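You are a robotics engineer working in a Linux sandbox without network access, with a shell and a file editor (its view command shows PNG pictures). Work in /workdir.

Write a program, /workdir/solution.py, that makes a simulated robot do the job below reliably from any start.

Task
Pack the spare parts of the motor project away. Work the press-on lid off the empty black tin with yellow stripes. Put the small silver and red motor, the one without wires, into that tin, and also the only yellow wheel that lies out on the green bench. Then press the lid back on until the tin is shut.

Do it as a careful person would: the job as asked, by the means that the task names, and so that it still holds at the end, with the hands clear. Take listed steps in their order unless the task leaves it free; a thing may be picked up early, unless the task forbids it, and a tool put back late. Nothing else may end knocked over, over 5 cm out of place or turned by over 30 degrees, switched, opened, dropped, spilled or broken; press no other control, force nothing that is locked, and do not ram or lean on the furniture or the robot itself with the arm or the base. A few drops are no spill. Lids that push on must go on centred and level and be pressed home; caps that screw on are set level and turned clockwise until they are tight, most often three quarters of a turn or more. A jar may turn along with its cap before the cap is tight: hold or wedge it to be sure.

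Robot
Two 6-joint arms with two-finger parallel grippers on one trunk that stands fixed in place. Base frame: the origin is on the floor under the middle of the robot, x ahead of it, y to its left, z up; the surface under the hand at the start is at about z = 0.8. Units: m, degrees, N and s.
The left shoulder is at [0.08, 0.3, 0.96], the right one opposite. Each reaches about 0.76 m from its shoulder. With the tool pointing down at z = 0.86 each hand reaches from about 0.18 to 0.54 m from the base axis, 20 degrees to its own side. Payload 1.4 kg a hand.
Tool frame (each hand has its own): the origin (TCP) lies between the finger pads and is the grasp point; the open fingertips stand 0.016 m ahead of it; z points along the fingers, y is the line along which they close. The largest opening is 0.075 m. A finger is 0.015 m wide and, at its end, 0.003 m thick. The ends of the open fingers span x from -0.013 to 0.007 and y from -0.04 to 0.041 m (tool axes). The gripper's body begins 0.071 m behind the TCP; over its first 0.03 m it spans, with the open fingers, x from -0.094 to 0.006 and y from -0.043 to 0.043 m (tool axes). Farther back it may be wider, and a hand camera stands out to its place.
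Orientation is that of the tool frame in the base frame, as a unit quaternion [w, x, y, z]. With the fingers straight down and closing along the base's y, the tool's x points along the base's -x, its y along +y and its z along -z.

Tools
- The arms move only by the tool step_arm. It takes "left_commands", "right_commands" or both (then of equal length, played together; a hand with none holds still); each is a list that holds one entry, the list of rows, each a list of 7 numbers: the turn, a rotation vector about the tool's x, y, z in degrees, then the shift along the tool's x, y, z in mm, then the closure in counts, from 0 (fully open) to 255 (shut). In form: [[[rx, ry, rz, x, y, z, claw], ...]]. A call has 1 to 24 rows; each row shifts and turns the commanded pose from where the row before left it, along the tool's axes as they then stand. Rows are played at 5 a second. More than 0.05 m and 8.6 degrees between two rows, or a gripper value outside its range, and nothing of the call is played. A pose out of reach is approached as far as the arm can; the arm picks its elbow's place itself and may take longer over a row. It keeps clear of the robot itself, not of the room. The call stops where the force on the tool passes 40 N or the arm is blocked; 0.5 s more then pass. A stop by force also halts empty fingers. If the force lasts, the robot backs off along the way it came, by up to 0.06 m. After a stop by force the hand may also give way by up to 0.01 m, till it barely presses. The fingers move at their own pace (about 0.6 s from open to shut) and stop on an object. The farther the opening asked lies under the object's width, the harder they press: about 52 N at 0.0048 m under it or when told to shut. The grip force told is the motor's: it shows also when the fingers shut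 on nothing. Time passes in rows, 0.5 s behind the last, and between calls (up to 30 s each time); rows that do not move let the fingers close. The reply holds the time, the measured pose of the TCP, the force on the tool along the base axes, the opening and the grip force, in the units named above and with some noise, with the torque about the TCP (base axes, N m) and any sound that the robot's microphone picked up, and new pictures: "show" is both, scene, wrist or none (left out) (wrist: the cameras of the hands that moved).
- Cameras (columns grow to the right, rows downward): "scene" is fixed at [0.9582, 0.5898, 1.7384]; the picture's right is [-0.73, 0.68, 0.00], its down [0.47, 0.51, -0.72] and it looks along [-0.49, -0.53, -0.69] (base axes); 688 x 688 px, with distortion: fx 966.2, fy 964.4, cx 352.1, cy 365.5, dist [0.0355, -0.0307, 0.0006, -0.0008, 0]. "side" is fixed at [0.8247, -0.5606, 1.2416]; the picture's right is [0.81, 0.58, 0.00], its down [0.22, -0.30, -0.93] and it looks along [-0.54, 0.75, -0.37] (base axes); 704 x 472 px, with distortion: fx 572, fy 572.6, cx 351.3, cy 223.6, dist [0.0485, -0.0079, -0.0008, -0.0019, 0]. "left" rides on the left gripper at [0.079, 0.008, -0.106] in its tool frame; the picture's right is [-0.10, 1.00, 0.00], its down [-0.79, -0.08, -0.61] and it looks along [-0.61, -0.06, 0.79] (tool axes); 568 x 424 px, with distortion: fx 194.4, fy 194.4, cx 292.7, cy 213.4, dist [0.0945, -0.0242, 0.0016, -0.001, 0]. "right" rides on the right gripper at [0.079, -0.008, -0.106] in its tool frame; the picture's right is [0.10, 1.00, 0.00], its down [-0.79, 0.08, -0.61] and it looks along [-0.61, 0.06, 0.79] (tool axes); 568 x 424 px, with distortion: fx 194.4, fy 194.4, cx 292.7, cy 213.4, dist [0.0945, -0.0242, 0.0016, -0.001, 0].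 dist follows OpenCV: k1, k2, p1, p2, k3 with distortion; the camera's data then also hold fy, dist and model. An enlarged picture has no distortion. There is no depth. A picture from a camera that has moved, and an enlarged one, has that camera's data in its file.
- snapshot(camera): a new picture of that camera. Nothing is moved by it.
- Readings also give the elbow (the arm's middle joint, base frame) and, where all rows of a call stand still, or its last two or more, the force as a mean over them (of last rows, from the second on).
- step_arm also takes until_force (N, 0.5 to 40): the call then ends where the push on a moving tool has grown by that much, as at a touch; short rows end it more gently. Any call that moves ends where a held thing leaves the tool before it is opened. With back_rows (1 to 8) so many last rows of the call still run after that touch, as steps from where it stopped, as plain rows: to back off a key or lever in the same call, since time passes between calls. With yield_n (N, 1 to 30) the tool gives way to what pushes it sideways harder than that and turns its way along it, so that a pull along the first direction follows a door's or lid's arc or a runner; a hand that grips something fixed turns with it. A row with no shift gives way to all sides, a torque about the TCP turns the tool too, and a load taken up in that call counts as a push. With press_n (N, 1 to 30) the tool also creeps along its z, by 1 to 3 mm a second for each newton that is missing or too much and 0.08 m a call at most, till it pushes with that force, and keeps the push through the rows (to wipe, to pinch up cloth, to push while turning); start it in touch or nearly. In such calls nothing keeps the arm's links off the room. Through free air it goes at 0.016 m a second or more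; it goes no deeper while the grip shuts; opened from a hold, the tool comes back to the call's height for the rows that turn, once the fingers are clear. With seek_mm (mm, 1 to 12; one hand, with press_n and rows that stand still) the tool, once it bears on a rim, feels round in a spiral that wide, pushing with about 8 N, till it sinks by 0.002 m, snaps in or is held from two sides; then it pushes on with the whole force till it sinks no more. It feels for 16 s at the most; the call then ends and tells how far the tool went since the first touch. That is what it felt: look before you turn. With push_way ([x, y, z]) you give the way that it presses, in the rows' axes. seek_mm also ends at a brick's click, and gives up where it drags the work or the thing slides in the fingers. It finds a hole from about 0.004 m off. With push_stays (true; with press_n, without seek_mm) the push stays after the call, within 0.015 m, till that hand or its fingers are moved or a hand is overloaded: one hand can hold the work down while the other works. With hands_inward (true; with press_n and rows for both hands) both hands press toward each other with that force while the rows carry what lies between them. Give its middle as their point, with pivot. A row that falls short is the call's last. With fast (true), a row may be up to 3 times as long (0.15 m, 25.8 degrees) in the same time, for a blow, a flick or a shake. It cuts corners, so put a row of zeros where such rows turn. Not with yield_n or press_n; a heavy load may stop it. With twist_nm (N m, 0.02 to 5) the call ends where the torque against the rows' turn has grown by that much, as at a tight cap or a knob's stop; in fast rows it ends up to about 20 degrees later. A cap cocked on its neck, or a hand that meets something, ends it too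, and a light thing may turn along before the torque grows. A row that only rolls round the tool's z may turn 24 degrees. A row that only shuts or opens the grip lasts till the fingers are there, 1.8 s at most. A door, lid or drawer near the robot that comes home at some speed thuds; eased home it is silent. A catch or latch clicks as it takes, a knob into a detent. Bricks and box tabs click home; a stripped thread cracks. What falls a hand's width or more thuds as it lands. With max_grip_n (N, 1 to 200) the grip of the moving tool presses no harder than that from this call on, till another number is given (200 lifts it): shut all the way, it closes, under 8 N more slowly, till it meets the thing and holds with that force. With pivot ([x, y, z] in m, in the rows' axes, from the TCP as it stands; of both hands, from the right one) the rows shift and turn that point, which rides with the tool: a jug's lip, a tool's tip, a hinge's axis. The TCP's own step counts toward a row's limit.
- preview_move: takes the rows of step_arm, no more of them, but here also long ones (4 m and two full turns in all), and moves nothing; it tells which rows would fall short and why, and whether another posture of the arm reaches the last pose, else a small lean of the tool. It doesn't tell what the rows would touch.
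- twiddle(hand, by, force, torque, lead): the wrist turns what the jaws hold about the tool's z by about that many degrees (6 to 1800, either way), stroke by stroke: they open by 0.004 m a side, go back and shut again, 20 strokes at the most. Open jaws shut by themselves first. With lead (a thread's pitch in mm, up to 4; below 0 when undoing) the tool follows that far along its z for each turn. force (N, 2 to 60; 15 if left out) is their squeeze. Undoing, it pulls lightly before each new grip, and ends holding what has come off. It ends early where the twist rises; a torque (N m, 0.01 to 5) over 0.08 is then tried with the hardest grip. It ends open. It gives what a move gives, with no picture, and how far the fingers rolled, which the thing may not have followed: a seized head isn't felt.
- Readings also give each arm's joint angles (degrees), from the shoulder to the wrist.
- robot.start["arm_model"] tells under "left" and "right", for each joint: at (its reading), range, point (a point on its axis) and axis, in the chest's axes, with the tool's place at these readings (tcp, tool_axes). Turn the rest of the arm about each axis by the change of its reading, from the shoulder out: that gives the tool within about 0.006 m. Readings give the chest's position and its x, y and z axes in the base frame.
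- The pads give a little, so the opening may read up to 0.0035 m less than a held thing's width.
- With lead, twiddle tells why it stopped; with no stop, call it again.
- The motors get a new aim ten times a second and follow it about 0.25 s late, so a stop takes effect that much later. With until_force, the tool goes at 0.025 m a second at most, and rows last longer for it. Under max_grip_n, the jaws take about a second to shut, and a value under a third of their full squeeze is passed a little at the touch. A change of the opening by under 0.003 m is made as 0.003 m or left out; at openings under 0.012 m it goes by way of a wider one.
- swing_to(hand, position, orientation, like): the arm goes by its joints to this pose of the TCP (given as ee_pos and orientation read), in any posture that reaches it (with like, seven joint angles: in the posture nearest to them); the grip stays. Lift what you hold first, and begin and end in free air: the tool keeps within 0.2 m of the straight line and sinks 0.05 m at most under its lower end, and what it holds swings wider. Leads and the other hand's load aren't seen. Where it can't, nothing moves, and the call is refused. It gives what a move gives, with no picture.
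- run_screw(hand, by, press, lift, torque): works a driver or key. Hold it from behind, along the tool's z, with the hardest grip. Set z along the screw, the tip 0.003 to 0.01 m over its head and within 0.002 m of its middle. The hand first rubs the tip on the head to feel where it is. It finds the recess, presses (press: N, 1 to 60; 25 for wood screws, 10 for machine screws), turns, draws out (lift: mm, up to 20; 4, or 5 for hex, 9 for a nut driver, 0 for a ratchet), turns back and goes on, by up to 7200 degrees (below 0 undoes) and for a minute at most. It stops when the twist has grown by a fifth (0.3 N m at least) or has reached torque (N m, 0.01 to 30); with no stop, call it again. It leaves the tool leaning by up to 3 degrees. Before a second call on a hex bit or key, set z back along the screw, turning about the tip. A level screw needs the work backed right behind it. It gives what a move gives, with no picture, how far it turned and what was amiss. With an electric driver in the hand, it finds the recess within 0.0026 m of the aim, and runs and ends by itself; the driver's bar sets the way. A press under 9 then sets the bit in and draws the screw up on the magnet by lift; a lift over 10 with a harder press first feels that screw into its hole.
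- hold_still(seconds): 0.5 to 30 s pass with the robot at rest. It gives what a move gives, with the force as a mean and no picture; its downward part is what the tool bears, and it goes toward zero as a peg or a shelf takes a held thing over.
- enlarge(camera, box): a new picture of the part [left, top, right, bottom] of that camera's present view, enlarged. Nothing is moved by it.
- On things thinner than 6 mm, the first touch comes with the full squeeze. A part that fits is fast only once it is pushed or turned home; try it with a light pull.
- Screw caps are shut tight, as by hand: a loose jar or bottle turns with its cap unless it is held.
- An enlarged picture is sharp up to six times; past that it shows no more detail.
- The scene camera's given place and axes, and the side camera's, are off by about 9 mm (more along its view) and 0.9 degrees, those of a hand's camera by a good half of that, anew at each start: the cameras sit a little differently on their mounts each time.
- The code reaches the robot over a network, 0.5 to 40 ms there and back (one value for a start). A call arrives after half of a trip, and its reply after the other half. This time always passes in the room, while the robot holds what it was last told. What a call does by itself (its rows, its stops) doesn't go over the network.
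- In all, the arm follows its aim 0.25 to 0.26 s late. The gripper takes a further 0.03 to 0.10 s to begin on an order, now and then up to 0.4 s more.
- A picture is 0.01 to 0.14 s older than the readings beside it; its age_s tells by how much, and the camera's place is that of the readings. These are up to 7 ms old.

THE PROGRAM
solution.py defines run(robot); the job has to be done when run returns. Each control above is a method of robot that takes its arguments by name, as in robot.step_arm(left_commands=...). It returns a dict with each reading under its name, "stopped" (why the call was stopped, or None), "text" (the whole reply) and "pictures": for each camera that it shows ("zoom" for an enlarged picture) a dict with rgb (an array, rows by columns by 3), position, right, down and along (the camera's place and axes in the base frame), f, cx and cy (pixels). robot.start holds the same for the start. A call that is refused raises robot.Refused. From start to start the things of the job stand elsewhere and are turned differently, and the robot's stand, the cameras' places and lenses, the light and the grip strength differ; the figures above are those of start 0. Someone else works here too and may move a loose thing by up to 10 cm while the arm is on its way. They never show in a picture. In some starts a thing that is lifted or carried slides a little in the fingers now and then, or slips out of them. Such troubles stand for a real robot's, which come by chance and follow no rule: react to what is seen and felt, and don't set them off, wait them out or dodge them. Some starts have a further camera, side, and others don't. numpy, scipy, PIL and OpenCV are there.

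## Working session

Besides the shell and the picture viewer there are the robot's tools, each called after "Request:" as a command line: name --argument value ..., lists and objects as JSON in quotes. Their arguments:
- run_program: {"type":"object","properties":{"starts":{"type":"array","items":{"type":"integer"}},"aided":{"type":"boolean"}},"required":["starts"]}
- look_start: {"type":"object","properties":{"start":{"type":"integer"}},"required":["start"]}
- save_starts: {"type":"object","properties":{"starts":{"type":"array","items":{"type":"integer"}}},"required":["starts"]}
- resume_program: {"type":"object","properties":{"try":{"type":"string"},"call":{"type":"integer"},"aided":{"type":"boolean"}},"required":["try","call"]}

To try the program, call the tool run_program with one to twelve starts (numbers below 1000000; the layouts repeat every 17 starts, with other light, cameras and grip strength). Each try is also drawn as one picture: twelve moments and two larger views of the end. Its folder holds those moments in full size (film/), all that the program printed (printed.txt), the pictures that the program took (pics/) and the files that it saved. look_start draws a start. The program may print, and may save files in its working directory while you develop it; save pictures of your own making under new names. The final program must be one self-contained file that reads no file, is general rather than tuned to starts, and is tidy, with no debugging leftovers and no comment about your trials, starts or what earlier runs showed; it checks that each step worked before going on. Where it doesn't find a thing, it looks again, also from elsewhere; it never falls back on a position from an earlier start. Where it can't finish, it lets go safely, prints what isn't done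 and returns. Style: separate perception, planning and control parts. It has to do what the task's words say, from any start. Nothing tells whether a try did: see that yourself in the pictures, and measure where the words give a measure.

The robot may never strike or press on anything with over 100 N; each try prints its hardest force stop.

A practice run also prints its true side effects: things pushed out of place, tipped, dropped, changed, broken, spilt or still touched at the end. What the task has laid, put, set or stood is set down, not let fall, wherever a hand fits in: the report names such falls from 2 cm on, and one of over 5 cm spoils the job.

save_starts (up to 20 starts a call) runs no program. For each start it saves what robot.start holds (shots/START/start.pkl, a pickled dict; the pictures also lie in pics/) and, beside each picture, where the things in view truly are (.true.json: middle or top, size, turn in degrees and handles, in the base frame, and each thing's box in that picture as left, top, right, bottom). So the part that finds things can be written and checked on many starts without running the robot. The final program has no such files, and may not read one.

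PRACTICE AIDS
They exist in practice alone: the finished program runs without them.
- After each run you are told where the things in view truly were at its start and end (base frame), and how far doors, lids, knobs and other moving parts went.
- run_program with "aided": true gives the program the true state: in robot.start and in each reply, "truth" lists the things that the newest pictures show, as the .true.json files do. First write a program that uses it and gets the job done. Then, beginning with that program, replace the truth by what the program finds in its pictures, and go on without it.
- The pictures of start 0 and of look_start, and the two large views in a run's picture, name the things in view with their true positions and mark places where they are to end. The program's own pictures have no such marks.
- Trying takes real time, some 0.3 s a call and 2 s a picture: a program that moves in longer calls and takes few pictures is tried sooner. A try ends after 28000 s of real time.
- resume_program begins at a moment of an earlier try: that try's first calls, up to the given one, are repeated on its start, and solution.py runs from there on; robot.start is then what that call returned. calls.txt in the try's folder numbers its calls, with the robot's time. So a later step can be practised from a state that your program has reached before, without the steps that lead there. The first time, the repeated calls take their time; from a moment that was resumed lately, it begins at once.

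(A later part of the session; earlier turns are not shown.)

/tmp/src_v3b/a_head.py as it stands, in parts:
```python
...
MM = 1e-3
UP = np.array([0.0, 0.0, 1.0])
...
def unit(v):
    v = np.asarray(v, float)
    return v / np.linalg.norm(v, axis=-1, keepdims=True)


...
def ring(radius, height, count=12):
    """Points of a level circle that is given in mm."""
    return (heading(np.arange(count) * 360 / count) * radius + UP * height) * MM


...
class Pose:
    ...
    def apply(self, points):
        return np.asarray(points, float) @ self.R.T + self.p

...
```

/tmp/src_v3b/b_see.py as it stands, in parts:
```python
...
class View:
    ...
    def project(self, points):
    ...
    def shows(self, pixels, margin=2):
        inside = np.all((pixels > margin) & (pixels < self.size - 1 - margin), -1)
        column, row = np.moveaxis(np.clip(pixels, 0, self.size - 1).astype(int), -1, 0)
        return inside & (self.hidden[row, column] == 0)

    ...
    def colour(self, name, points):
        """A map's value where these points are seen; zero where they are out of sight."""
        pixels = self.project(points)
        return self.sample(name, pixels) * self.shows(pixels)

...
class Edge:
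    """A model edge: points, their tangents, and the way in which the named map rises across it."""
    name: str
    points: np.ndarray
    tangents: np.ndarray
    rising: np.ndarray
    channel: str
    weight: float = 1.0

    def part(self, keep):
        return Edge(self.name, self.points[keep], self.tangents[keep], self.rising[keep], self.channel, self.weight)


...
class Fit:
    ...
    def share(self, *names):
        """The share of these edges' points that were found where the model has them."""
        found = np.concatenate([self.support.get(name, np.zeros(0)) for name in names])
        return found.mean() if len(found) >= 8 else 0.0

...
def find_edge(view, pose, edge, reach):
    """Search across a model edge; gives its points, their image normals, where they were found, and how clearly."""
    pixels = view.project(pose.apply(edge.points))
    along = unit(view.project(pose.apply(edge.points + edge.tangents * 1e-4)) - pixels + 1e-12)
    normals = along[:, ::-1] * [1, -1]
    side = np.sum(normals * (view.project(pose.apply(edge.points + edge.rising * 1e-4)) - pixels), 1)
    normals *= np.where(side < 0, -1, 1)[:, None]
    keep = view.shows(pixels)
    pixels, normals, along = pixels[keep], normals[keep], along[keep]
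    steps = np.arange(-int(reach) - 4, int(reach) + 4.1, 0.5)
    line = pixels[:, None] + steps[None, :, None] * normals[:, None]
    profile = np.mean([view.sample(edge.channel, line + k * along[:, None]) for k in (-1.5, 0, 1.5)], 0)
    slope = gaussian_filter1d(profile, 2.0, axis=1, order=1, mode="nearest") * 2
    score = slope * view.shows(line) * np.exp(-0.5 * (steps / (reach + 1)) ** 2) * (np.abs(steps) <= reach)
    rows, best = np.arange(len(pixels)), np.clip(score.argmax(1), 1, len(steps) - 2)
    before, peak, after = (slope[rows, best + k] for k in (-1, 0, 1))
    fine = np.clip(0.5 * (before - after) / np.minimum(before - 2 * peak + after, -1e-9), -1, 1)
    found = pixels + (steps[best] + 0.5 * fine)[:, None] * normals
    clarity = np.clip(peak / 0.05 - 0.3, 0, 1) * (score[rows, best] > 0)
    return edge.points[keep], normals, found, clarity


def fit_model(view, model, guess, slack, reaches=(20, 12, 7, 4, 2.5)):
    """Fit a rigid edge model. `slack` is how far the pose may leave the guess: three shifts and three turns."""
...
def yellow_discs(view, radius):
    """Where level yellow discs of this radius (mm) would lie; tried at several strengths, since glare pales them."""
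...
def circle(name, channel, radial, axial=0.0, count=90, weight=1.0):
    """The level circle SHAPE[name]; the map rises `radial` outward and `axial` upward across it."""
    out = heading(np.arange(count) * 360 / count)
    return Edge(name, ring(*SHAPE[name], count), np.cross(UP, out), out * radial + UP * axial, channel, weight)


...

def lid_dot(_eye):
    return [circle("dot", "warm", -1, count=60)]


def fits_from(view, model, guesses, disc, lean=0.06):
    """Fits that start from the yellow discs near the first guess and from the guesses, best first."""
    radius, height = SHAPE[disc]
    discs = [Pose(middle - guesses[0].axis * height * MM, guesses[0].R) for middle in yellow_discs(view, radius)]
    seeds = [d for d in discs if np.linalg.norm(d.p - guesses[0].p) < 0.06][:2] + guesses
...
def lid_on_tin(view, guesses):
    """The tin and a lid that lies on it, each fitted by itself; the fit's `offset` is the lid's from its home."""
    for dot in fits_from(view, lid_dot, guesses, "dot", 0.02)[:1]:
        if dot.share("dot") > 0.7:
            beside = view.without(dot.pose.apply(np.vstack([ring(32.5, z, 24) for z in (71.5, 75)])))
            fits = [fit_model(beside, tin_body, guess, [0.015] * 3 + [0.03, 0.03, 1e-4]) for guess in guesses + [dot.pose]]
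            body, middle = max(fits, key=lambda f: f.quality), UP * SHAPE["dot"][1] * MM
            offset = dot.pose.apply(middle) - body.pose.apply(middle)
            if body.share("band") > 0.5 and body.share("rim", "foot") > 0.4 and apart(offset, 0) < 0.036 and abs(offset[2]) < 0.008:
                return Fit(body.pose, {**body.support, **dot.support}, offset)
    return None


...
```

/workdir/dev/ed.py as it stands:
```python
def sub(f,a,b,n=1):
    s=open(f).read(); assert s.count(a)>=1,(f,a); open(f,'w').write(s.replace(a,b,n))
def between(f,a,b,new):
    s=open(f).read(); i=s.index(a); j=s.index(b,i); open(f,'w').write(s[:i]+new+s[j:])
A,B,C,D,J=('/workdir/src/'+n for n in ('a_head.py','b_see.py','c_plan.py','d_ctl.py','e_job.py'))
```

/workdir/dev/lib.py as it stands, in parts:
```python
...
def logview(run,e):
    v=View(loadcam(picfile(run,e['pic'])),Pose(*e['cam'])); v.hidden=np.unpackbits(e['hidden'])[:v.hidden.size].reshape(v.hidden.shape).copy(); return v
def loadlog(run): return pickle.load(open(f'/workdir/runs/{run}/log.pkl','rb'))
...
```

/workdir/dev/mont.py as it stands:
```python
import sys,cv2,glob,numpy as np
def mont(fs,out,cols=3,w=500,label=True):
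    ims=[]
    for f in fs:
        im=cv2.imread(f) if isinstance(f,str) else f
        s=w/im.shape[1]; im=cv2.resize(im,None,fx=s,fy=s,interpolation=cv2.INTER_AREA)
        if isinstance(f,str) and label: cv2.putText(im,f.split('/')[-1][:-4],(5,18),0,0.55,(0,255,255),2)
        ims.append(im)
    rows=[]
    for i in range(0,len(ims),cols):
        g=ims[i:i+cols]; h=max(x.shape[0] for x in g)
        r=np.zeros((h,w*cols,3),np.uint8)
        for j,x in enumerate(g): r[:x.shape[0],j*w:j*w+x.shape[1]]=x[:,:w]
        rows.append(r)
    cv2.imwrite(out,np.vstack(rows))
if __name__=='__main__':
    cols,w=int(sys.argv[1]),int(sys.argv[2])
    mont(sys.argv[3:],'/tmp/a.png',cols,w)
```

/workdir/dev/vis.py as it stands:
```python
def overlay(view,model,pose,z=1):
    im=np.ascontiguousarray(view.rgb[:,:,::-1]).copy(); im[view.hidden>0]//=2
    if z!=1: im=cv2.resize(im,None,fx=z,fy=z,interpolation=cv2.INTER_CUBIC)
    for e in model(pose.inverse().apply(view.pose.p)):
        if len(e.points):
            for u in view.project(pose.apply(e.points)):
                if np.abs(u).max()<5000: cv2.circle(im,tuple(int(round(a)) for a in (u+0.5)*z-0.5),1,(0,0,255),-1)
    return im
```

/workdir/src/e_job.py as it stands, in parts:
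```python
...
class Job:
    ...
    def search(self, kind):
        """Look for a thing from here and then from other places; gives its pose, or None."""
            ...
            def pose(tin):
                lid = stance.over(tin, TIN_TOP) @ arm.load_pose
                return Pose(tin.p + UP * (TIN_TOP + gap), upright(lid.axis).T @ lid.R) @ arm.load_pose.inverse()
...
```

```bash
cd /workdir && for s in 100 101 102 103 104 105 106 109; do echo == $s; grep "pry w\|Setback\|engage" runs/038_start$s/printed.txt | cut -c1-130; done
```

```text
== 100
[14] engage tin left -30 20 45 [489.59  75.48 800.  ]
[32]   pry w 68.9 full 68.5 False
[60] engage motor right 0 10 181 [427.02 -99.75 800.  ]
[91] engage tin right 40 33 39 [472.02  63.05 800.  ]
[111] engage wheel left 0 20 192 [439.33 317.06 800.  ]
[143] engage tin left -30 23 46 [468.43  59.2  800.  ]
[171] engage lid left -30 20 192 [338.27 140.6  800.  ]
[200] engage tin left -30 19.748371771148157 46 [472.21  62.72 800.  ]
== 101
[14] engage tin left 30 32 33 [508.24  96.7  800.  ]
[16] engage tin left -30 20 46 [477.79  81.93 800.  ]
[48]   pry w 69.1 push 69.1 full 68.6 tip 68.6 tip 68.4 tip 68.4 tip 68.4 True
[62]   pry w 69.1 push 69.6 full 68.6 tip 68.4 False
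[89] engage motor right 0 20 172 [ 474.91 -107.02  800.  ]
[120] engage tin right 40 38 37 [480.72  86.03 800.  ]
[136] engage wheel left -40 38 181 [416.45 151.77 800.  ]
Setback: the wheel is not where it was
[171] engage wheel left 20 20 191 [418.02 152.51 800.  ]
[188] engage tin left -30 23 46 [495.21  59.52 800.  ]
[216] engage lid left -40 20 192 [364.41  17.67 800.  ]
[238] engage tin left -30 20.5129379859806 46 [481.5   85.96 800.  ]
== 102
[14] engage tin right 40 20 45 [451.27 -14.44 800.  ]
[16] engage tin left -40 20 46 [451.04  19.22 800.  ]
[48]   pry w 69.0 push 69.0 full 68.4 tip 68.4 tip 68.4 tip 68.4 tip 68.4 True
[60]   pry w 68.9 push 69.1 full 68.5 False
[89] engage motor right -10 20 176 [ 498.81 -161.46  800.  ]
[93] engage motor right -20 30 166 [ 527.77 -137.05  800.  ]
[123] engage tin right 40 28 43 [453.93  24.5  800.  ]
[138] engage wheel left -30 20 190 [507.23 111.19 800.  ]
[157] engage tin left -40 23 46 [451.53  20.05 800.  ]
[182] engage lid left -10 20 192 [400.55 160.49 800.  ]
[206] engage tin left -40 20.245674767435982 46 [453.45  23.98 800.  ]
== 103
[18] engage tin right 60 20 44 [431.84 -36.08 800.  ]
[34]   pry w 70.3 push 70.1 full 68.4 False
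[62] engage motor right -10 30 171 [ 512.72 -116.71  800.  ]
[105] engage tin right 30 23 46 [417.98 -50.32 800.  ]
[125] engage wheel left 0 30 186 [562.38 307.69 800.  ]
[144] engage tin left -40 23 46 [416.   -46.87 800.  ]
[174] engage lid right 20 20 192 [ 390.71 -177.1   800.  ]
[193] engage tin right 40 22.60489069591536 46 [416.54 -32.44 800.  ]
== 104
[14] engage tin left -20 20 46 [456.03 167.34 800.  ]
[28]   pry w 70.7 push 70.6 full 69.7 False
[55] engage motor left 190 38 169 [448.84 -94.12 800.  ]
[86] engage tin left -20 23 46 [465.45 174.36 800.  ]
[102] engage wheel left 70 20 187 [366.79 212.48 800.  ]
[131] engage tin left -20 23 46 [466.2  176.87 800.  ]
[156] engage lid left -40 20 192 [340.45  98.59 800.  ]
[173] engage tin left -20 20.33151320915436 46 [466.29 176.91 800.  ]
== 105
[14] engage tin left -20 20 46 [399.79 162.52 800.  ]
[39]   pry w 69.1 push 69.4 full 68.5 False
[65] engage motor right 0 10 182 [400.54 -99.83 800.  ]
[93] engage tin right 50 38 37 [397.8  158.26 800.  ]
[109] engage wheel left 0 20 192 [458.77 307.67 800.  ]
[129] engage tin left -20 23 46 [399.63 157.03 800.  ]
[153] engage lid left -40 20 192 [278.52  82.09 800.  ]
[173] engage tin left -20 20.331817956181283 46 [398.25 159.65 800.  ]
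== 106
[14] engage tin left -30 20 46 [412.33  65.95 800.  ]
[28]   pry w 70.5 push 70.5 full 70.2 True
[47]   pry w 63.6 full 63.6 True
[84]   pry w 69.0 push 69.0 full 68.4 tip 68.4 False
[114] engage motor right 0 10 189 [ 428.29 -148.76  800.  ]
[144] engage tin right 50 23 46 [394.15  69.55 800.  ]
[162] engage wheel left -20 20 192 [419.54 177.5  800.  ]
[181] engage tin left -40 23 46 [387.83  60.32 800.  ]
[205] engage lid left 0 20 192 [366.36 281.07 800.  ]
[231] engage tin left -30 19.547359753089484 46 [393.83  69.2  800.  ]
== 109
[14] engage tin left -40 20 46 [445.99  28.47 800.  ]
[42]   pry w 68.8 push 68.8 full 68.4 tip 68.4 tip 68.4 tip 68.4 tip 68.4 True
[54]   pry w 69.9 push 70.7 full 68.8 False
[82] engage motor right -20 30 171 [ 515.36 -103.46  800.  ]
[130] engage tin right 40 23 46 [436.15  19.85 800.  ]
[150] engage wheel left -20 20 192 [479.46 145.08 800.  ]
Setback: the wheel has moved
[169] engage wheel left -40 20 192 [420.56 167.61 800.  ]
[171] engage wheel left 70 20 186 [394.34 185.66 800.  ]
[189] engage tin left -40 23 46 [444.39  12.17 800.  ]
[215] engage lid left -10 20 192 [402.62 260.67 800.  ]
Setback: the left arm was stopped: stopped in row 5 (left hand): the held thing left the tool; the commanded pose is now the measu
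[254] engage lid left 10 20 192 [418.14 259.37 800.  ]
[272] engage tin left -40 19.644866532992577 46 [446.37  26.1  800.  ]
```

```bash
cd /workdir/dev && cat show.py && sed -n 1,80p lib.py && cat debug.py
```

```text
from lib import *
run=sys.argv[1]; ims=[]
for k in map(int,sys.argv[4:]): ims.append(cv2.imread(picfile(run,k)))
mont(ims,'/tmp/a.png',int(sys.argv[2]),int(sys.argv[3]))
import sys,glob,json,pickle,os
sys.path.insert(0,'/workdir/dev')
from mont import mont
for _f in sorted(glob.glob('/workdir/src/[a-e]_*.py')): exec(compile(open(_f).read(),_f,'exec'))
exec(open('/workdir/dev/vis.py').read())
np.set_printoptions(precision=3,suppress=True,linewidth=180)
def loadcam(f):
    c=json.load(open(f[:-4]+'.json')); c={k:(np.array(v) if isinstance(v,list) else v) for k,v in c.items()}
    c['rgb']=cv2.imread(f)[:,:,::-1].copy(); return c
def truths(s):
    T={}
    for f in glob.glob(f'/workdir/shots/{s}/pics/000_*.true.json'):
        for t in json.load(open(f))['things']: T.setdefault(t['name'],t)
    return T
NAMES={'tin':'empty wax polish tin','motor':'spare motor','wheel':'push-on toy wheel','lid':'lid'}
def picfile(run,k):
    return sorted((f for f in glob.glob(f'/workdir/runs/{run}/pics/*.png') if not os.path.basename(f).startswith('000_')),key=lambda f:int(os.path.basename(f).split('_')[0]))[k-1]
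def logview(run,e):
    v=View(loadcam(picfile(run,e['pic'])),Pose(*e['cam'])); v.hidden=np.unpackbits(e['hidden'])[:v.hidden.size].reshape(v.hidden.shape).copy(); return v
def loadlog(run): return pickle.load(open(f'/workdir/runs/{run}/log.pkl','rb'))
KINDS={'tin':TIN,'lid':LID,'wheel':WHEEL,'motor':MOTOR}
def draw_motor(v,pose):
    im=v.rgb[:,:,::-1].copy()
    for P,c in ((MOTOR_CAP,(255,255,0)),(MOTOR_CAN,(255,0,255)),(MOTOR_ROOF,(0,255,255)),(MOTOR_NOSE[0],(0,255,255)),(MOTOR_NOSE[1],(0,255,255))):
        cv2.polylines(im,[cv2.convexHull(v.project(pose.apply(P)).astype(np.int32))],True,c,1)
    return im
import pickle
np.set_printoptions(precision=2, suppress=True, linewidth=200)
STATS, LOG, SPY = [], [], {"n": 0, "truth": {}, "t": 0, "pic": 0}
class Spy:
    def __init__(s, r): s._r = r; s.start = r.start; s.Refused = r.Refused
    def __getattr__(s, name):
        def call(**k):
            SPY["n"] += 1
            r = getattr(s._r, name)(**k)
            SPY["t"] = r.get("time_s", SPY["t"])
            for c in r.get("pictures", {}): SPY["pic"] += 1
            for t in r.get("truth", []): SPY["truth"][t["name"]] = t
            return r
        return call
def dbg(*a): print("[%d]" % SPY["n"], *a)
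def log_fit(kind, view, guess, fit, arm=None):
    if not view: return
    tp = lambda p: (p.p.copy(), p.R.copy())
    sh = fit and {n: round(float(fit.share(n)), 2) for n in fit.support}
    LOG.append(dict(pic=SPY["pic"], kind=kind.name, cam=tp(view.pose), guess=tp(guess), fit=fit and tp(fit.pose), share=sh,
                    hidden=np.packbits(view.hidden), tool=arm and tp(arm.pose), side=arm and arm.side, load=arm and arm.load and arm.load.name,
                    skew=arm and turn_vector(arm.skew.R), truth={k: v for k, v in SPY["truth"].items() if k in ("lid", "empty wax polish tin", "spare motor", "push-on toy wheel")}))
    dbg("    see", kind.name, "#%d" % SPY["pic"], fit and (fit.pose.p / MM).round(1), fit and "lean %.1f" % fit.pose.lean, sh and " ".join("%s %d" % (k, v * 100) for k, v in sh.items()))
def finish():
    pickle.dump(LOG, open("log.pkl", "wb"))
    S = np.array(STATS or [(0, 0, 0)])
    print("calls", SPY["n"], "t", SPY["t"], "looks", len(LOG), "place: n", len(S), "iters %.1f" % S[:, 0].mean(), "unsettled", int((S[:, 1] > S[:, 2]).sum()))
    print("." * 1600)
```

```bash
cd /workdir/dev && python3 show.py 038_start108 3 560 23 24 25 26 27 22
```

```text
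(no output)
```

View /tmp/a.png

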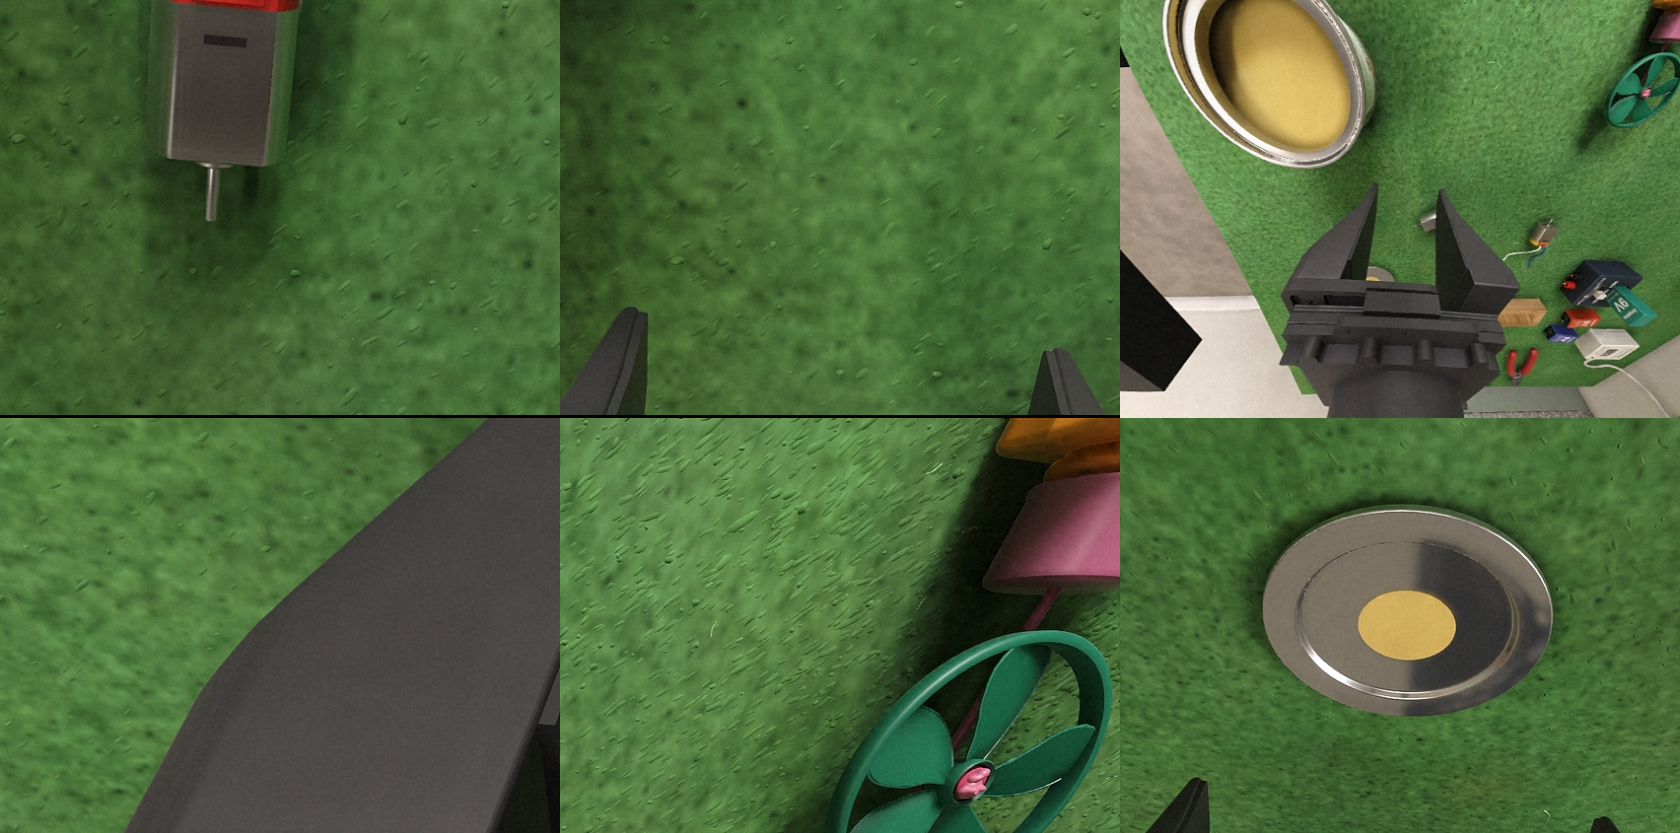

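```bash
cd /workdir && awk '/^\[(7[5-9]|8[0-9]|9[0-4]|14[2-9]|15[0-9]|16[0-9]|17[0-9]|18[0-9]|35[89]|36[0-9]|37[0-9]|38[0-9]|39[0-9]|40[0-9])\]|Setback/' runs/038_start107/printed.txt | cut -c1-150 | head -80
```

```text
[79]     touch z [  0.4  -1.7  -5.9  -8.5 -11.6 -15.1 -17.7 -18.6 -19.1 -19.5] xy [1.2 0.6] [8.7 1.7] eased [  7.3   1.2 -18.9]
[82]     see lid #27 None None None
[84]     see lid #29 None None None
[85]     see lid #30 None None None
Setback: the lid is not where it was
[92]     see tin #32 [416.4 142.1 813.4] lean 0.4 rim 100 band 100 foot 100 flank 52 mouth 100
[92] engage tin left -20 20 46 [416.41 142.06 800.  ]
[94]     see tin #33 [409.8 149.3 804. ] lean 0.6 rim 95 band 100 foot 91 flank 55 mouth 100
[94] DONE taking the lid off
[94] engage motor right 0 10 181 [412.59 -99.54 800.  ]
[142] DONE putting the motor in
[142] engage wheel left -30 20 178 [446.11 248.74 800.  ]
[147]     see wheel #45 [446.2 240.9 799.4] lean 0.9 dish 100 tyre 100 tread 100
[151]     see wheel #46 None None None
[153]     see wheel #48 [378.8 212.  799.2] lean 0.4 dish 100 tyre 100 tread 100
[153]   line_up wheel h 49.3 err [-44.8 -60.    0.7] [-0.2 -0.2  0.2]
Setback: the wheel has moved
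[159]     see tin #50 [416.4 141.  813. ] lean 0.4 rim 89 band 100 foot 100 flank 52 mouth 100
[159] engage wheel left -60 38 178 [378.67 212.35 800.  ]
[162]     see wheel #51 [375.5 216.8 798. ] lean 1.2 dish 100 tyre 100 tread 100
[165]     see wheel #52 [377.7 217.  797.8] lean 0.1 dish 100 tyre 65 tread 90
[165]   line_up wheel h 49.3 err [1.2 0.4 0.7] [-0.5 -0.2 -0.3]
[167]     see wheel #53 [377.5 217.  797.8] lean 0.0 dish 100 tyre 38 tread 55
[167]   line_up wheel h 13.6 err [ 1.  -0.3  1.4] [ 0.  -0.1 -0.4]
[173]     touch z [-1.6 -3.9 -4.  -4.2 -4.4] xy [-1.  -0.1] [-0.9 -0.5] eased [-1.  -0.2 -3.5]
[173]   floor -0.5
[174]     see wheel #54 None None None
[176]     see wheel #56 None None None
[177]     see wheel #57 None None None
[178]     see wheel #58 None None None
Setback: the wheel is not where it was
[184]     see tin #60 [416.4 141.  813. ] lean 0.4 rim 89 band 100 foot 100 flank 53 mouth 100
[186]     see wheel #62 None None None
[187]     see wheel #63 None None None
[188]     see wheel #64 None None None
Setback: the wheel is not where it was
Setback: the wheel is not where it was
[358]     see tin #138 [411.  148.2 803.2] lean 0.1 rim 90 band 100 foot 83 flank 61 dot 100
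[358]   seat offset [-0.12 -0.19  2.7 ]
[361]     see tin #139 [411.  148.4 804. ] lean 0.2 rim 97 band 100 foot 83 flank 61 dot 100
[361]   lid offset [-0.48  0.02  3.23]
[369]   press 5 [ 0.6   0.62 72.97]
[370]   press 12 [-0.85  0.36 71.45]
[371]     heard snap
[371]   press 18 [-1.86  0.06 69.75]
[375]     see tin #140 [411.  148.2 803.7] lean 0.0 rim 95 band 100 foot 83 flank 55 dot 100
[375]   lid offset [-3.38  1.37  3.32]
Setback: the lid has not snapped home
[382]     see tin #142 [416.5 140.7 813.5] lean 0.5 rim 71 band 100 foot 100 flank 53 dot 88
[382] engage tin left -40 20 46 [416.5  140.74 800.  ]
[384]     see tin #143 [410.5 149.4 804.1] lean 0.3 rim 96 band 100 foot 85 flank 100 dot 100
[386]     see tin #144 [411.3 149.6 803.8] lean 0.1 rim 92 band 100 foot 81 flank 100 dot 100
[386]   line_up tin h 96.3 err [-1.3  0.8 -0.3] [-0.2 -0.4 -0.1]
[390]     see tin #145 [410.9 149.8 803.5] lean 0.1 rim 95 band 100 foot 86 flank 100 dot 100
[390]   line_up tin h 95.7 err [ 0.7 -0.5 -0.4] [-0.2 -0.2  0.2]
[395]     see tin #146 [411.3 149.4 803.4] lean 0.0 rim 92 band 100 foot 93 flank 100 dot 100
[395]   line_up tin h 83.0 err [ 0.   0.  -0.7] [ 0.1 -0.4  0.2]
[398]     see tin #147 [410.7 148.2 802.9] lean 0.0 rim 91 band 100 foot 86 flank 100 dot 100
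[398]   line_up tin h 72.5 err [ 0.6 -1.1 -0.8] [-0.  -0.5  0.2]
[403]     see tin #148 [410.8 147.8 803. ] lean 0.0 rim 91 band 100 foot 88 flank 100 dot 100
[403]   line_up tin h 71.5 err [-0.1 -0.6  0.1] [ 0.  -0.7  0.3]
[403]   pry h 70.4 latched False offset [-1.05  0.94  0.94]
Setback: the left arm was stopped: stopped in row 3 (left hand): the held thing left the tool; the commanded pose is now the measured one
Setback: the left arm was stopped: stopped in row 3 (left hand): the held thing left the tool; the commanded pose is now the measured one
Setback: the left arm was stopped: stopped in row 2 (left hand): the held thing left the tool; the commanded pose is now the measured one
```

```bash
cd /workdir/dev && python3 show.py 038_start107 3 560 27 28 53 54 139 140 143 145 148
```

```text
(no output)
```

View /tmp/a.png

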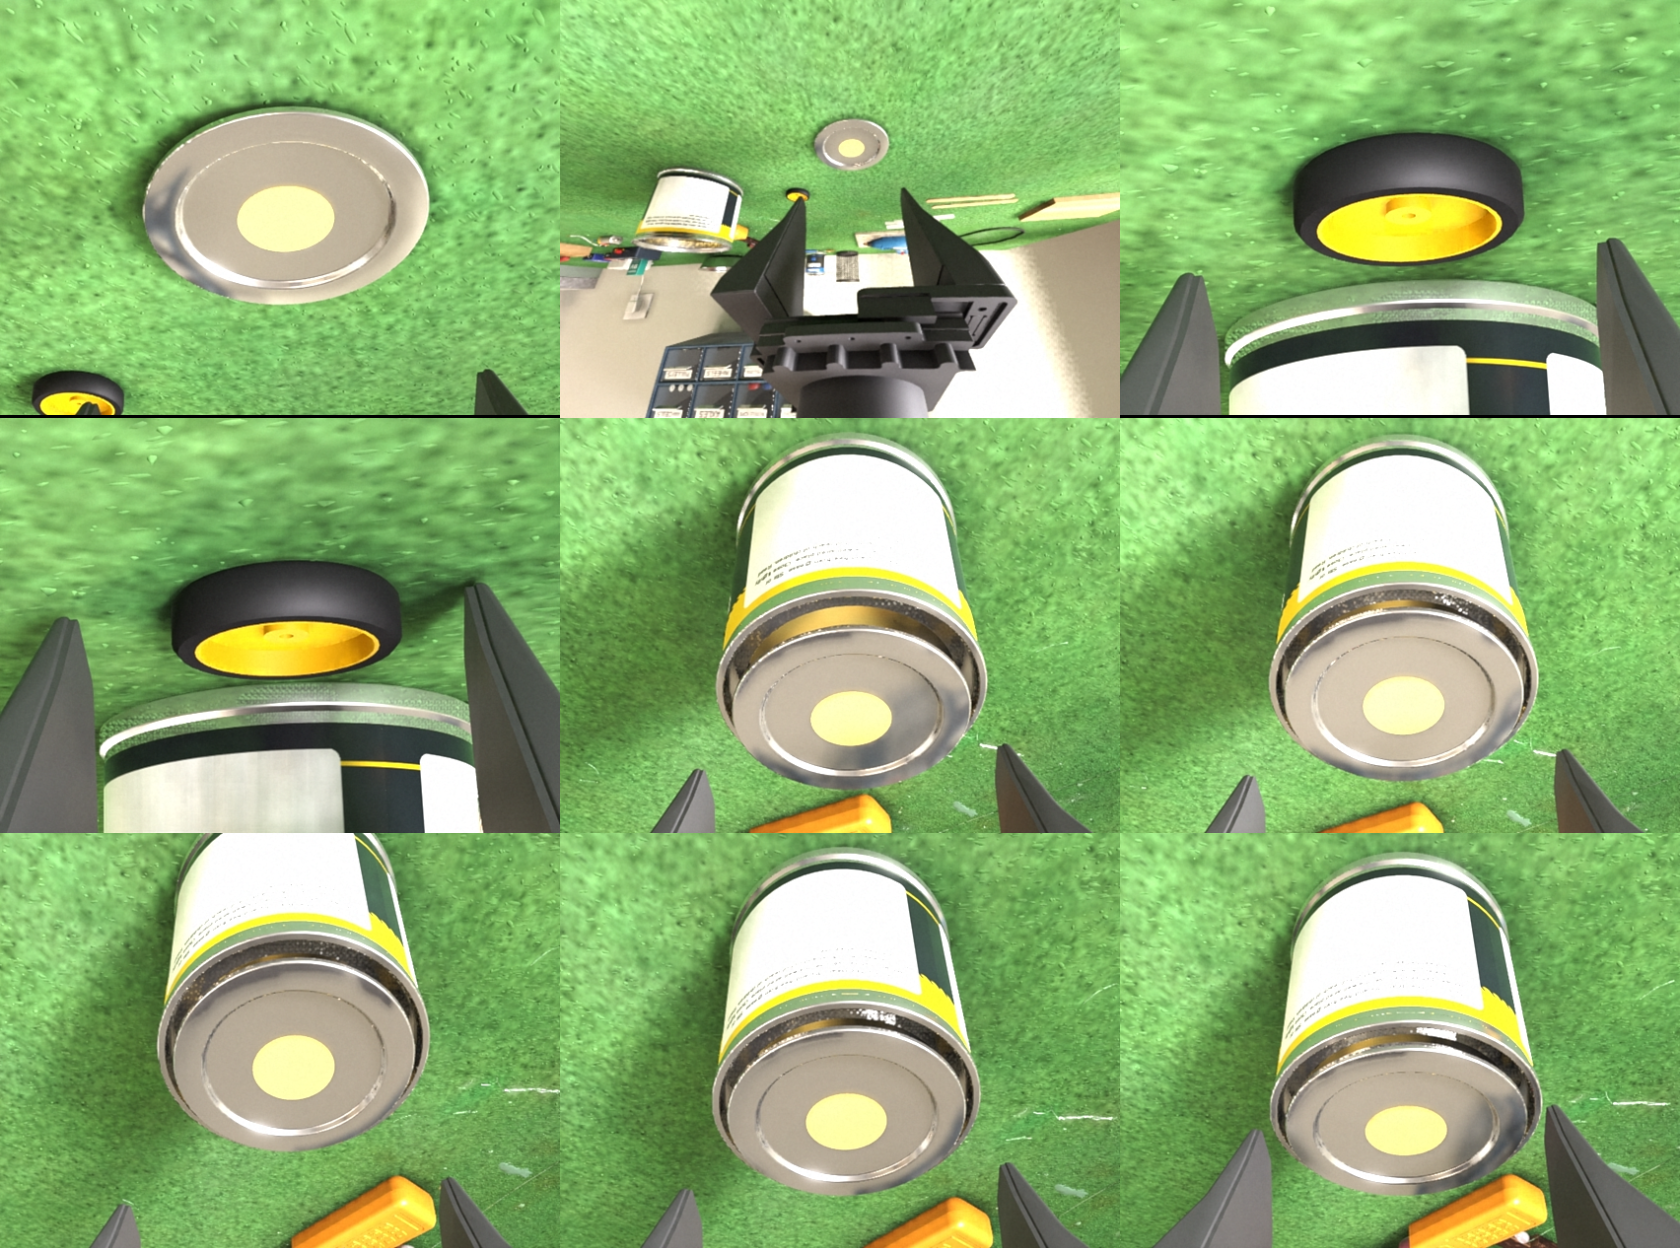

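```bash
cd /workdir/dev && cat vis.py | head -30; cat > t1.py <<'EOF'
from lib import *
run='038_start107'; L={e['pic']:e for e in loadlog(run)}
def sh(f): return {n:round(float(f.share(n)),2) for n in f.support}
e=L[27]; v=logview(run,e); g=Pose(*e['guess'])
print('guess',g.p*1e3,'discs',[d*1e3 for d in yellow_discs(v,10.86)])
for f in fits_from(v,loose_lid,[g],'loose_dot',0.1): print(f.pose.p*1e3,f.pose.lean,sh(f))
im=v.rgb; print(im.shape, im[218,290], im[160,290])
e=L[54]; v=logview(run,e); g=Pose(*e['guess'])
print('guess',g.p*1e3,'discs',[d*1e3 for d in yellow_discs(v,12.1)])
for f in fits_from(v,wheel,[g],'dish'): print(f.pose.p*1e3,f.pose.lean,sh(f),[v.colour("warm", f.pose.apply(ring(r, 6))).mean() for r in (9, 13.4)])
ims=[cv2.cvtColor((v.maps['bench']*255).astype(np.uint8),cv2.COLOR_GRAY2BGR)]
for k in (139,140,145,148):
    e=L[k]; v=logview(run,e); g=Pose(*e['guess'])
    for f in fits_from(v,lid_dot,[g],'dot',0.02): print(k,f.pose.p*1e3,round(f.pose.lean,2),sh(f))
    c=v.project(f.pose.apply(UP*0.0733)).astype(int)
    print(v.rgb[c[1],c[0]+34:c[0]+48].T)
    ims.append(cv2.resize(v.rgb[c[1]-45:c[1]+45,c[0]-60:c[0]+60,::-1],(568,424),interpolation=cv2.INTER_NEAREST))
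mont(ims,'/tmp/a.png',3,500)
EOF
python3 t1.py
```

```text
def overlay(view,model,pose,z=1):
    im=np.ascontiguousarray(view.rgb[:,:,::-1]).copy(); im[view.hidden>0]//=2
    if z!=1: im=cv2.resize(im,None,fx=z,fy=z,interpolation=cv2.INTER_CUBIC)
    for e in model(pose.inverse().apply(view.pose.p)):
        if len(e.points):
            for u in view.project(pose.apply(e.points)):
                if np.abs(u).max()<5000: cv2.circle(im,tuple(int(round(a)) for a in (u+0.5)*z-0.5),1,(0,0,255),-1)
    return im
guess [364.437 320.643 798.306] discs [array([359.662, 321.516, 808.063]), array([277.232, 325.021, 877.825])]
[364.301 321.397 802.562] 0.46950240919700376 {'loose_dot': 0.53, 'loose_top': 0.98, 'loose_foot': 0.74}
[364.318 321.4   802.549] 0.46504984824856105 {'loose_dot': 0.53, 'loose_top': 0.98, 'loose_foot': 0.74}
(421, 568, 3) [253 253 185] [194 181 159]
guess [377.489 216.941 797.817] discs [array([376.376, 217.464, 805.157])]
[377.37  215.713 797.901] 0.0839179596837105 {'dish': 1.0, 'tyre': 0.29, 'tread': 0.43} [np.float32(2.1242726), np.float32(0.5255885)]
[377.372 215.71  797.901] 0.0834767231462325 {'dish': 1.0, 'tyre': 0.29, 'tread': 0.43} [np.float32(2.124273), np.float32(0.5256021)]
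139 [411.106 148.287 807.256] 0.37 {'dot': 1.0}
139 [411.153 148.26  807.228] 0.39 {'dot': 1.0}
[[253 254 254 254 255 255 255 255 217 168 166 163 158 158]
 [254 254 254 254 254 255 255 255 208 159 158 157 152 153]
 [181 182 183 182 180 177 177 190 160 132 144 146 144 144]]
140 [407.817 149.035 807.041] 0.4 {'dot': 1.0}
[[255 255 255 255 255 255 255 255 211 210 213 213 214 214]
 [255 255 255 254 255 255 255 255 199 195 200 200 200 201]
 [199 200 199 198 200 198 197 202 161 169 177 177 177 176]]
145 [409.897 150.461 804.904] 0.32 {'dot': 1.0}
145 [409.759 150.587 805.   ] 0.27 {'dot': 1.0}
145 [409.834 150.519 804.948] 0.3 {'dot': 1.0}
[[255 255 255 255 255 255 255 255 212 173 180 180 182 181]
 [255 255 255 255 255 255 255 254 199 160 167 168 169 169]
 [167 169 168 169 170 169 172 182 149 130 146 149 149 148]]
148 [410.07  148.245 803.903] 0.47 {'dot': 1.0}
148 [409.96  148.345 803.968] 0.42 {'dot': 1.0}
148 [410.022 148.289 803.931] 0.45 {'dot': 1.0}
[[253 255 255 255 255 255 255 255 230 174 177 181 181 181]
 [252 255 255 255 255 255 255 254 217 161 164 168 168 170]
 [162 162 163 167 167 168 168 178 162 127 143 150 150 151]]
```

View /tmp/a.png

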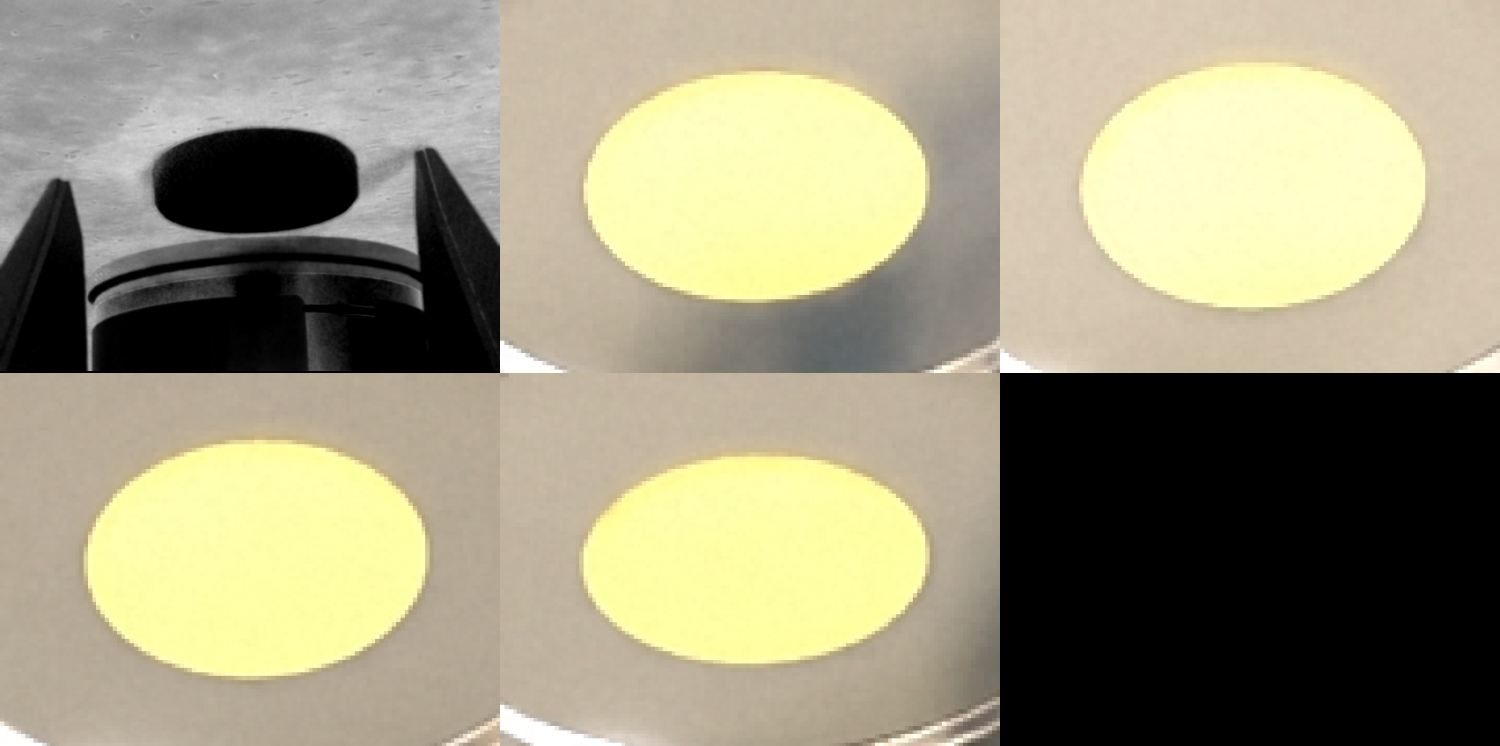

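```bash
cd /workdir/dev && cat > t2.py <<'EOF'
from lib import *
import re
from multiprocessing import Pool
def home_views(run):
    txt=open(f'/workdir/runs/{run}/printed.txt').read().splitlines()
    home=True; out=[]
    for l in txt:
        if 'heard' in l: home = l.rfind('snap')>l.rfind('pop')
        m=re.search(r'see tin #(\d+) \[',l)
        if m and home and 'dot' in l: out.append(int(m.group(1)))
    return out
def work(run):
    res=[]
    try: L={e['pic']:e for e in loadlog(run) if e['kind']=='tin'}
    except Exception: return res
    for k in home_views(run):
        e=L.get(k)
        if not e or not e['tool'] or e['load']: continue
        v=logview(run,e); g=Pose(*e['fit'])
        f=lid_on_tin(v,[g])
        if f is None: res.append((run,k,np.nan,np.nan,np.nan)); continue
        ray=unit(v.pose.p-f.pose.apply(UP*0.0733)); up=unit(UP-ray*ray[2]); side=np.cross(up,ray)
        res.append((run,k,f.offset@ray/MM,f.offset@up/MM,f.offset@side/MM))
    return res
runs=sorted(os.path.basename(p) for p in glob.glob('/workdir/runs/03[678]_*'))
R=sum(Pool(8).map(work,runs),[])
A=np.array([r[2:] for r in R]); print(len(A),'nan',np.isnan(A[:,0]).sum(),'mean',np.nanmean(A,0),'sd',np.nanstd(A,0),'max',np.nanmax(abs(A),0))
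for run in runs:
    a=np.array([r[2:] for r in R if r[0]==run])
    if len(a): print(run,len(a),'ray',a[:,0].round(1)[:14],'up %.2f'%np.nanmax(abs(a[:,1])))
EOF
nproc; time python3 t2.py
```

```text
2
178 nan 0 mean [ 0.48  -0.048  0.044] sd [1.453 0.062 0.039] max [5.54  0.236 0.162]
036_start10 7 ray [-0.2 -0.3 -0.4 -0.  -0.3  0.3  0.3] up 0.07
036_start11 8 ray [-1.4 -1.4 -1.7 -1.7 -1.8 -1.5 -1.6 -1.5] up 0.17
036_start12 5 ray [-0.6 -0.6 -0.   0.7 -0.8] up 0.09
036_start15 8 ray [-0.5 -0.4 -0.3 -0.2 -0.3 -0.4 -0.3 -0.6] up 0.12
036_start16 8 ray [-0.5 -0.6 -0.5 -0.2 -0.2  0.1  0.3 -0.6] up 0.06
036_start8 5 ray [-0.  -0.2 -0.2 -0.2 -0.3] up 0.05
037_start10 8 ray [-0.3 -0.2 -0.4 -0.1 -0.4  0.2  0.3 -0.5] up 0.06
037_start13 6 ray [-0.1  0.3 -0.4 -0.5 -0.5 -0.5] up 0.10
037_start14 5 ray [ 0.2 -0.1 -0.2 -0.1 -0.3] up 0.09
037_start3 5 ray [-0.2 -0.2  0.4  1.1 -0.7] up 0.11
037_start5 5 ray [-0.  -0.5 -0.1  0.3 -0.4] up 0.07
037_start8 6 ray [-0.1 -0.1 -0.2 -0.1 -0.1 -0.2] up 0.05
038_start100 5 ray [-0.  -0.3  0.2  0.3 -0.1] up 0.14
038_start101 8 ray [ 0.3 -0.1 -0.1  0.1  0.2 -0.   0.5 -0.1] up 0.06
038_start102 8 ray [-0.3  0.5  0.1  0.  -0.2 -0.1  0.   0.2] up 0.05
038_start103 5 ray [-0.6 -1.1 -1.  -0.7 -0.7] up 0.09
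038_start104 5 ray [0.4 0.5 0.5 0.9 0.4] up 0.05
038_start105 5 ray [-0.3 -0.3 -0.2 -0.3 -0.3] up 0.02
038_start106 11 ray [0.4 0.4 0.3 0.5 0.3 0.4 0.3 0.3 0.2 0.3 0.4] up 0.05
038_start107 43 ray [3.5 3.1 2.4 2.  1.9 2.2 2.7 0.7 1.1 4.9 3.1 3.3 2.3 1.8] up 0.24
038_start108 4 ray [-0.2 -0.3 -0.3 -0.5] up 0.03
038_start109 8 ray [ 0.4  0.1  0.  -0.1 -0.1  0.3  0.   0.1] up 0.09
real	0m24.340s
user	0m38.710s
sys	0m0.601s
```

```bash
cd /workdir && PYTHONPATH=dev python3 - <<'EOF'
from ed import *
sub(B,'''    """A model edge: points, their tangents, and the way in which the named map rises across it."""''','''    """A model edge: points, their tangents, and the way in which the named map rises across it (zero: either way)."""''')
sub(B,'''    score = slope * view.shows(line)''','''    if not edge.rising.any():
        slope = np.abs(slope)
    score = slope * view.shows(line)''')
sub(B,'''def lid_dot(_eye):
    return [circle("dot", "warm", -1, count=60)]
''','''def lid_dot(_eye):
    return [circle("dot", "warm", -1, count=60)]


def crisp_dot(_eye):
    """Colour bleeds out of an over-exposed dot, which brightness does not."""
    return [circle("dot", "warm", -1, count=60, weight=0.1), circle("dot", "light", 0, count=60)]
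''')
sub(B,'''        if dot.share("dot") > 0.7:
            beside =''','''        if dot.share("dot") > 0.7:
            dot.pose = fit_model(view, crisp_dot, dot.pose, [0.015] * 3 + [0.02, 0.02, 1e-4], (2.5, 2)).pose
            beside =''')
EOF
cd dev; python3 t2.py
```

```text
178 nan 0 mean [-0.03  -0.016  0.047] sd [0.749 0.061 0.036] max [1.993 0.228 0.165]
036_start10 7 ray [-0.7 -0.7 -0.9 -0.2 -0.7  0.3  0.3] up 0.04
036_start11 8 ray [-1.2 -1.5 -0.1 -0.4 -0.4 -0.3 -0.6 -1.5] up 0.23
036_start12 5 ray [-1.2 -1.3 -0.3  0.6 -1.4] up 0.05
036_start15 8 ray [-0.8 -0.7 -0.4 -0.3 -0.4 -0.5 -0.4 -0.9] up 0.09
036_start16 8 ray [-0.8 -0.9 -0.7 -0.4 -0.3  0.1  0.2 -1. ] up 0.04
036_start8 5 ray [-0.2 -0.4 -0.4 -0.4 -0.4] up 0.03
037_start10 8 ray [-0.7 -0.7 -0.9 -0.3 -0.9  0.2  0.3 -0.8] up 0.03
037_start13 6 ray [-0.5 -0.3 -0.6 -0.6 -0.7 -0.7] up 0.07
037_start14 5 ray [ 0.  -0.1 -0.1 -0.1 -0.5] up 0.13
037_start3 5 ray [-0.8 -0.8  0.2  0.9 -0.5] up 0.13
037_start5 5 ray [-0.7 -0.9 -0.4  0.2 -1.1] up 0.05
037_start8 6 ray [-0.2 -0.3 -0.4 -0.3 -0.3 -0.4] up 0.03
038_start100 5 ray [-0.6 -0.7 -0.3  0.1 -0.6] up 0.12
038_start101 8 ray [ 0.1 -0.4 -0.5 -0.1  0.1 -0.4  0.4 -0.4] up 0.10
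038_start102 8 ray [-0.2 -0.  -0.1 -0.2 -0.4 -0.3 -0.3 -0. ] up 0.06
038_start103 5 ray [-0.4 -1.2 -1.  -1.  -0.9] up 0.07
038_start104 5 ray [0.2 0.2 0.  0.5 0.2] up 0.08
038_start105 5 ray [-0.5 -0.5 -0.5 -0.6 -0.5] up 0.03
038_start106 11 ray [ 0.   0.  -0.   0.2  0.   0.1 -0.1  0.  -0.1  0.   0.1] up 0.07
038_start107 43 ray [1.  1.  0.8 0.6 0.7 0.8 0.9 0.8 0.7 1.3 0.9 0.8 0.6 0.3] up 0.20
038_start108 4 ray [-0.3 -0.4 -0.4 -0.4] up 0.04
038_start109 8 ray [ 0.2 -0.1 -0.2 -0.2 -0.3  0.  -0.2 -0.2] up 0.11
```

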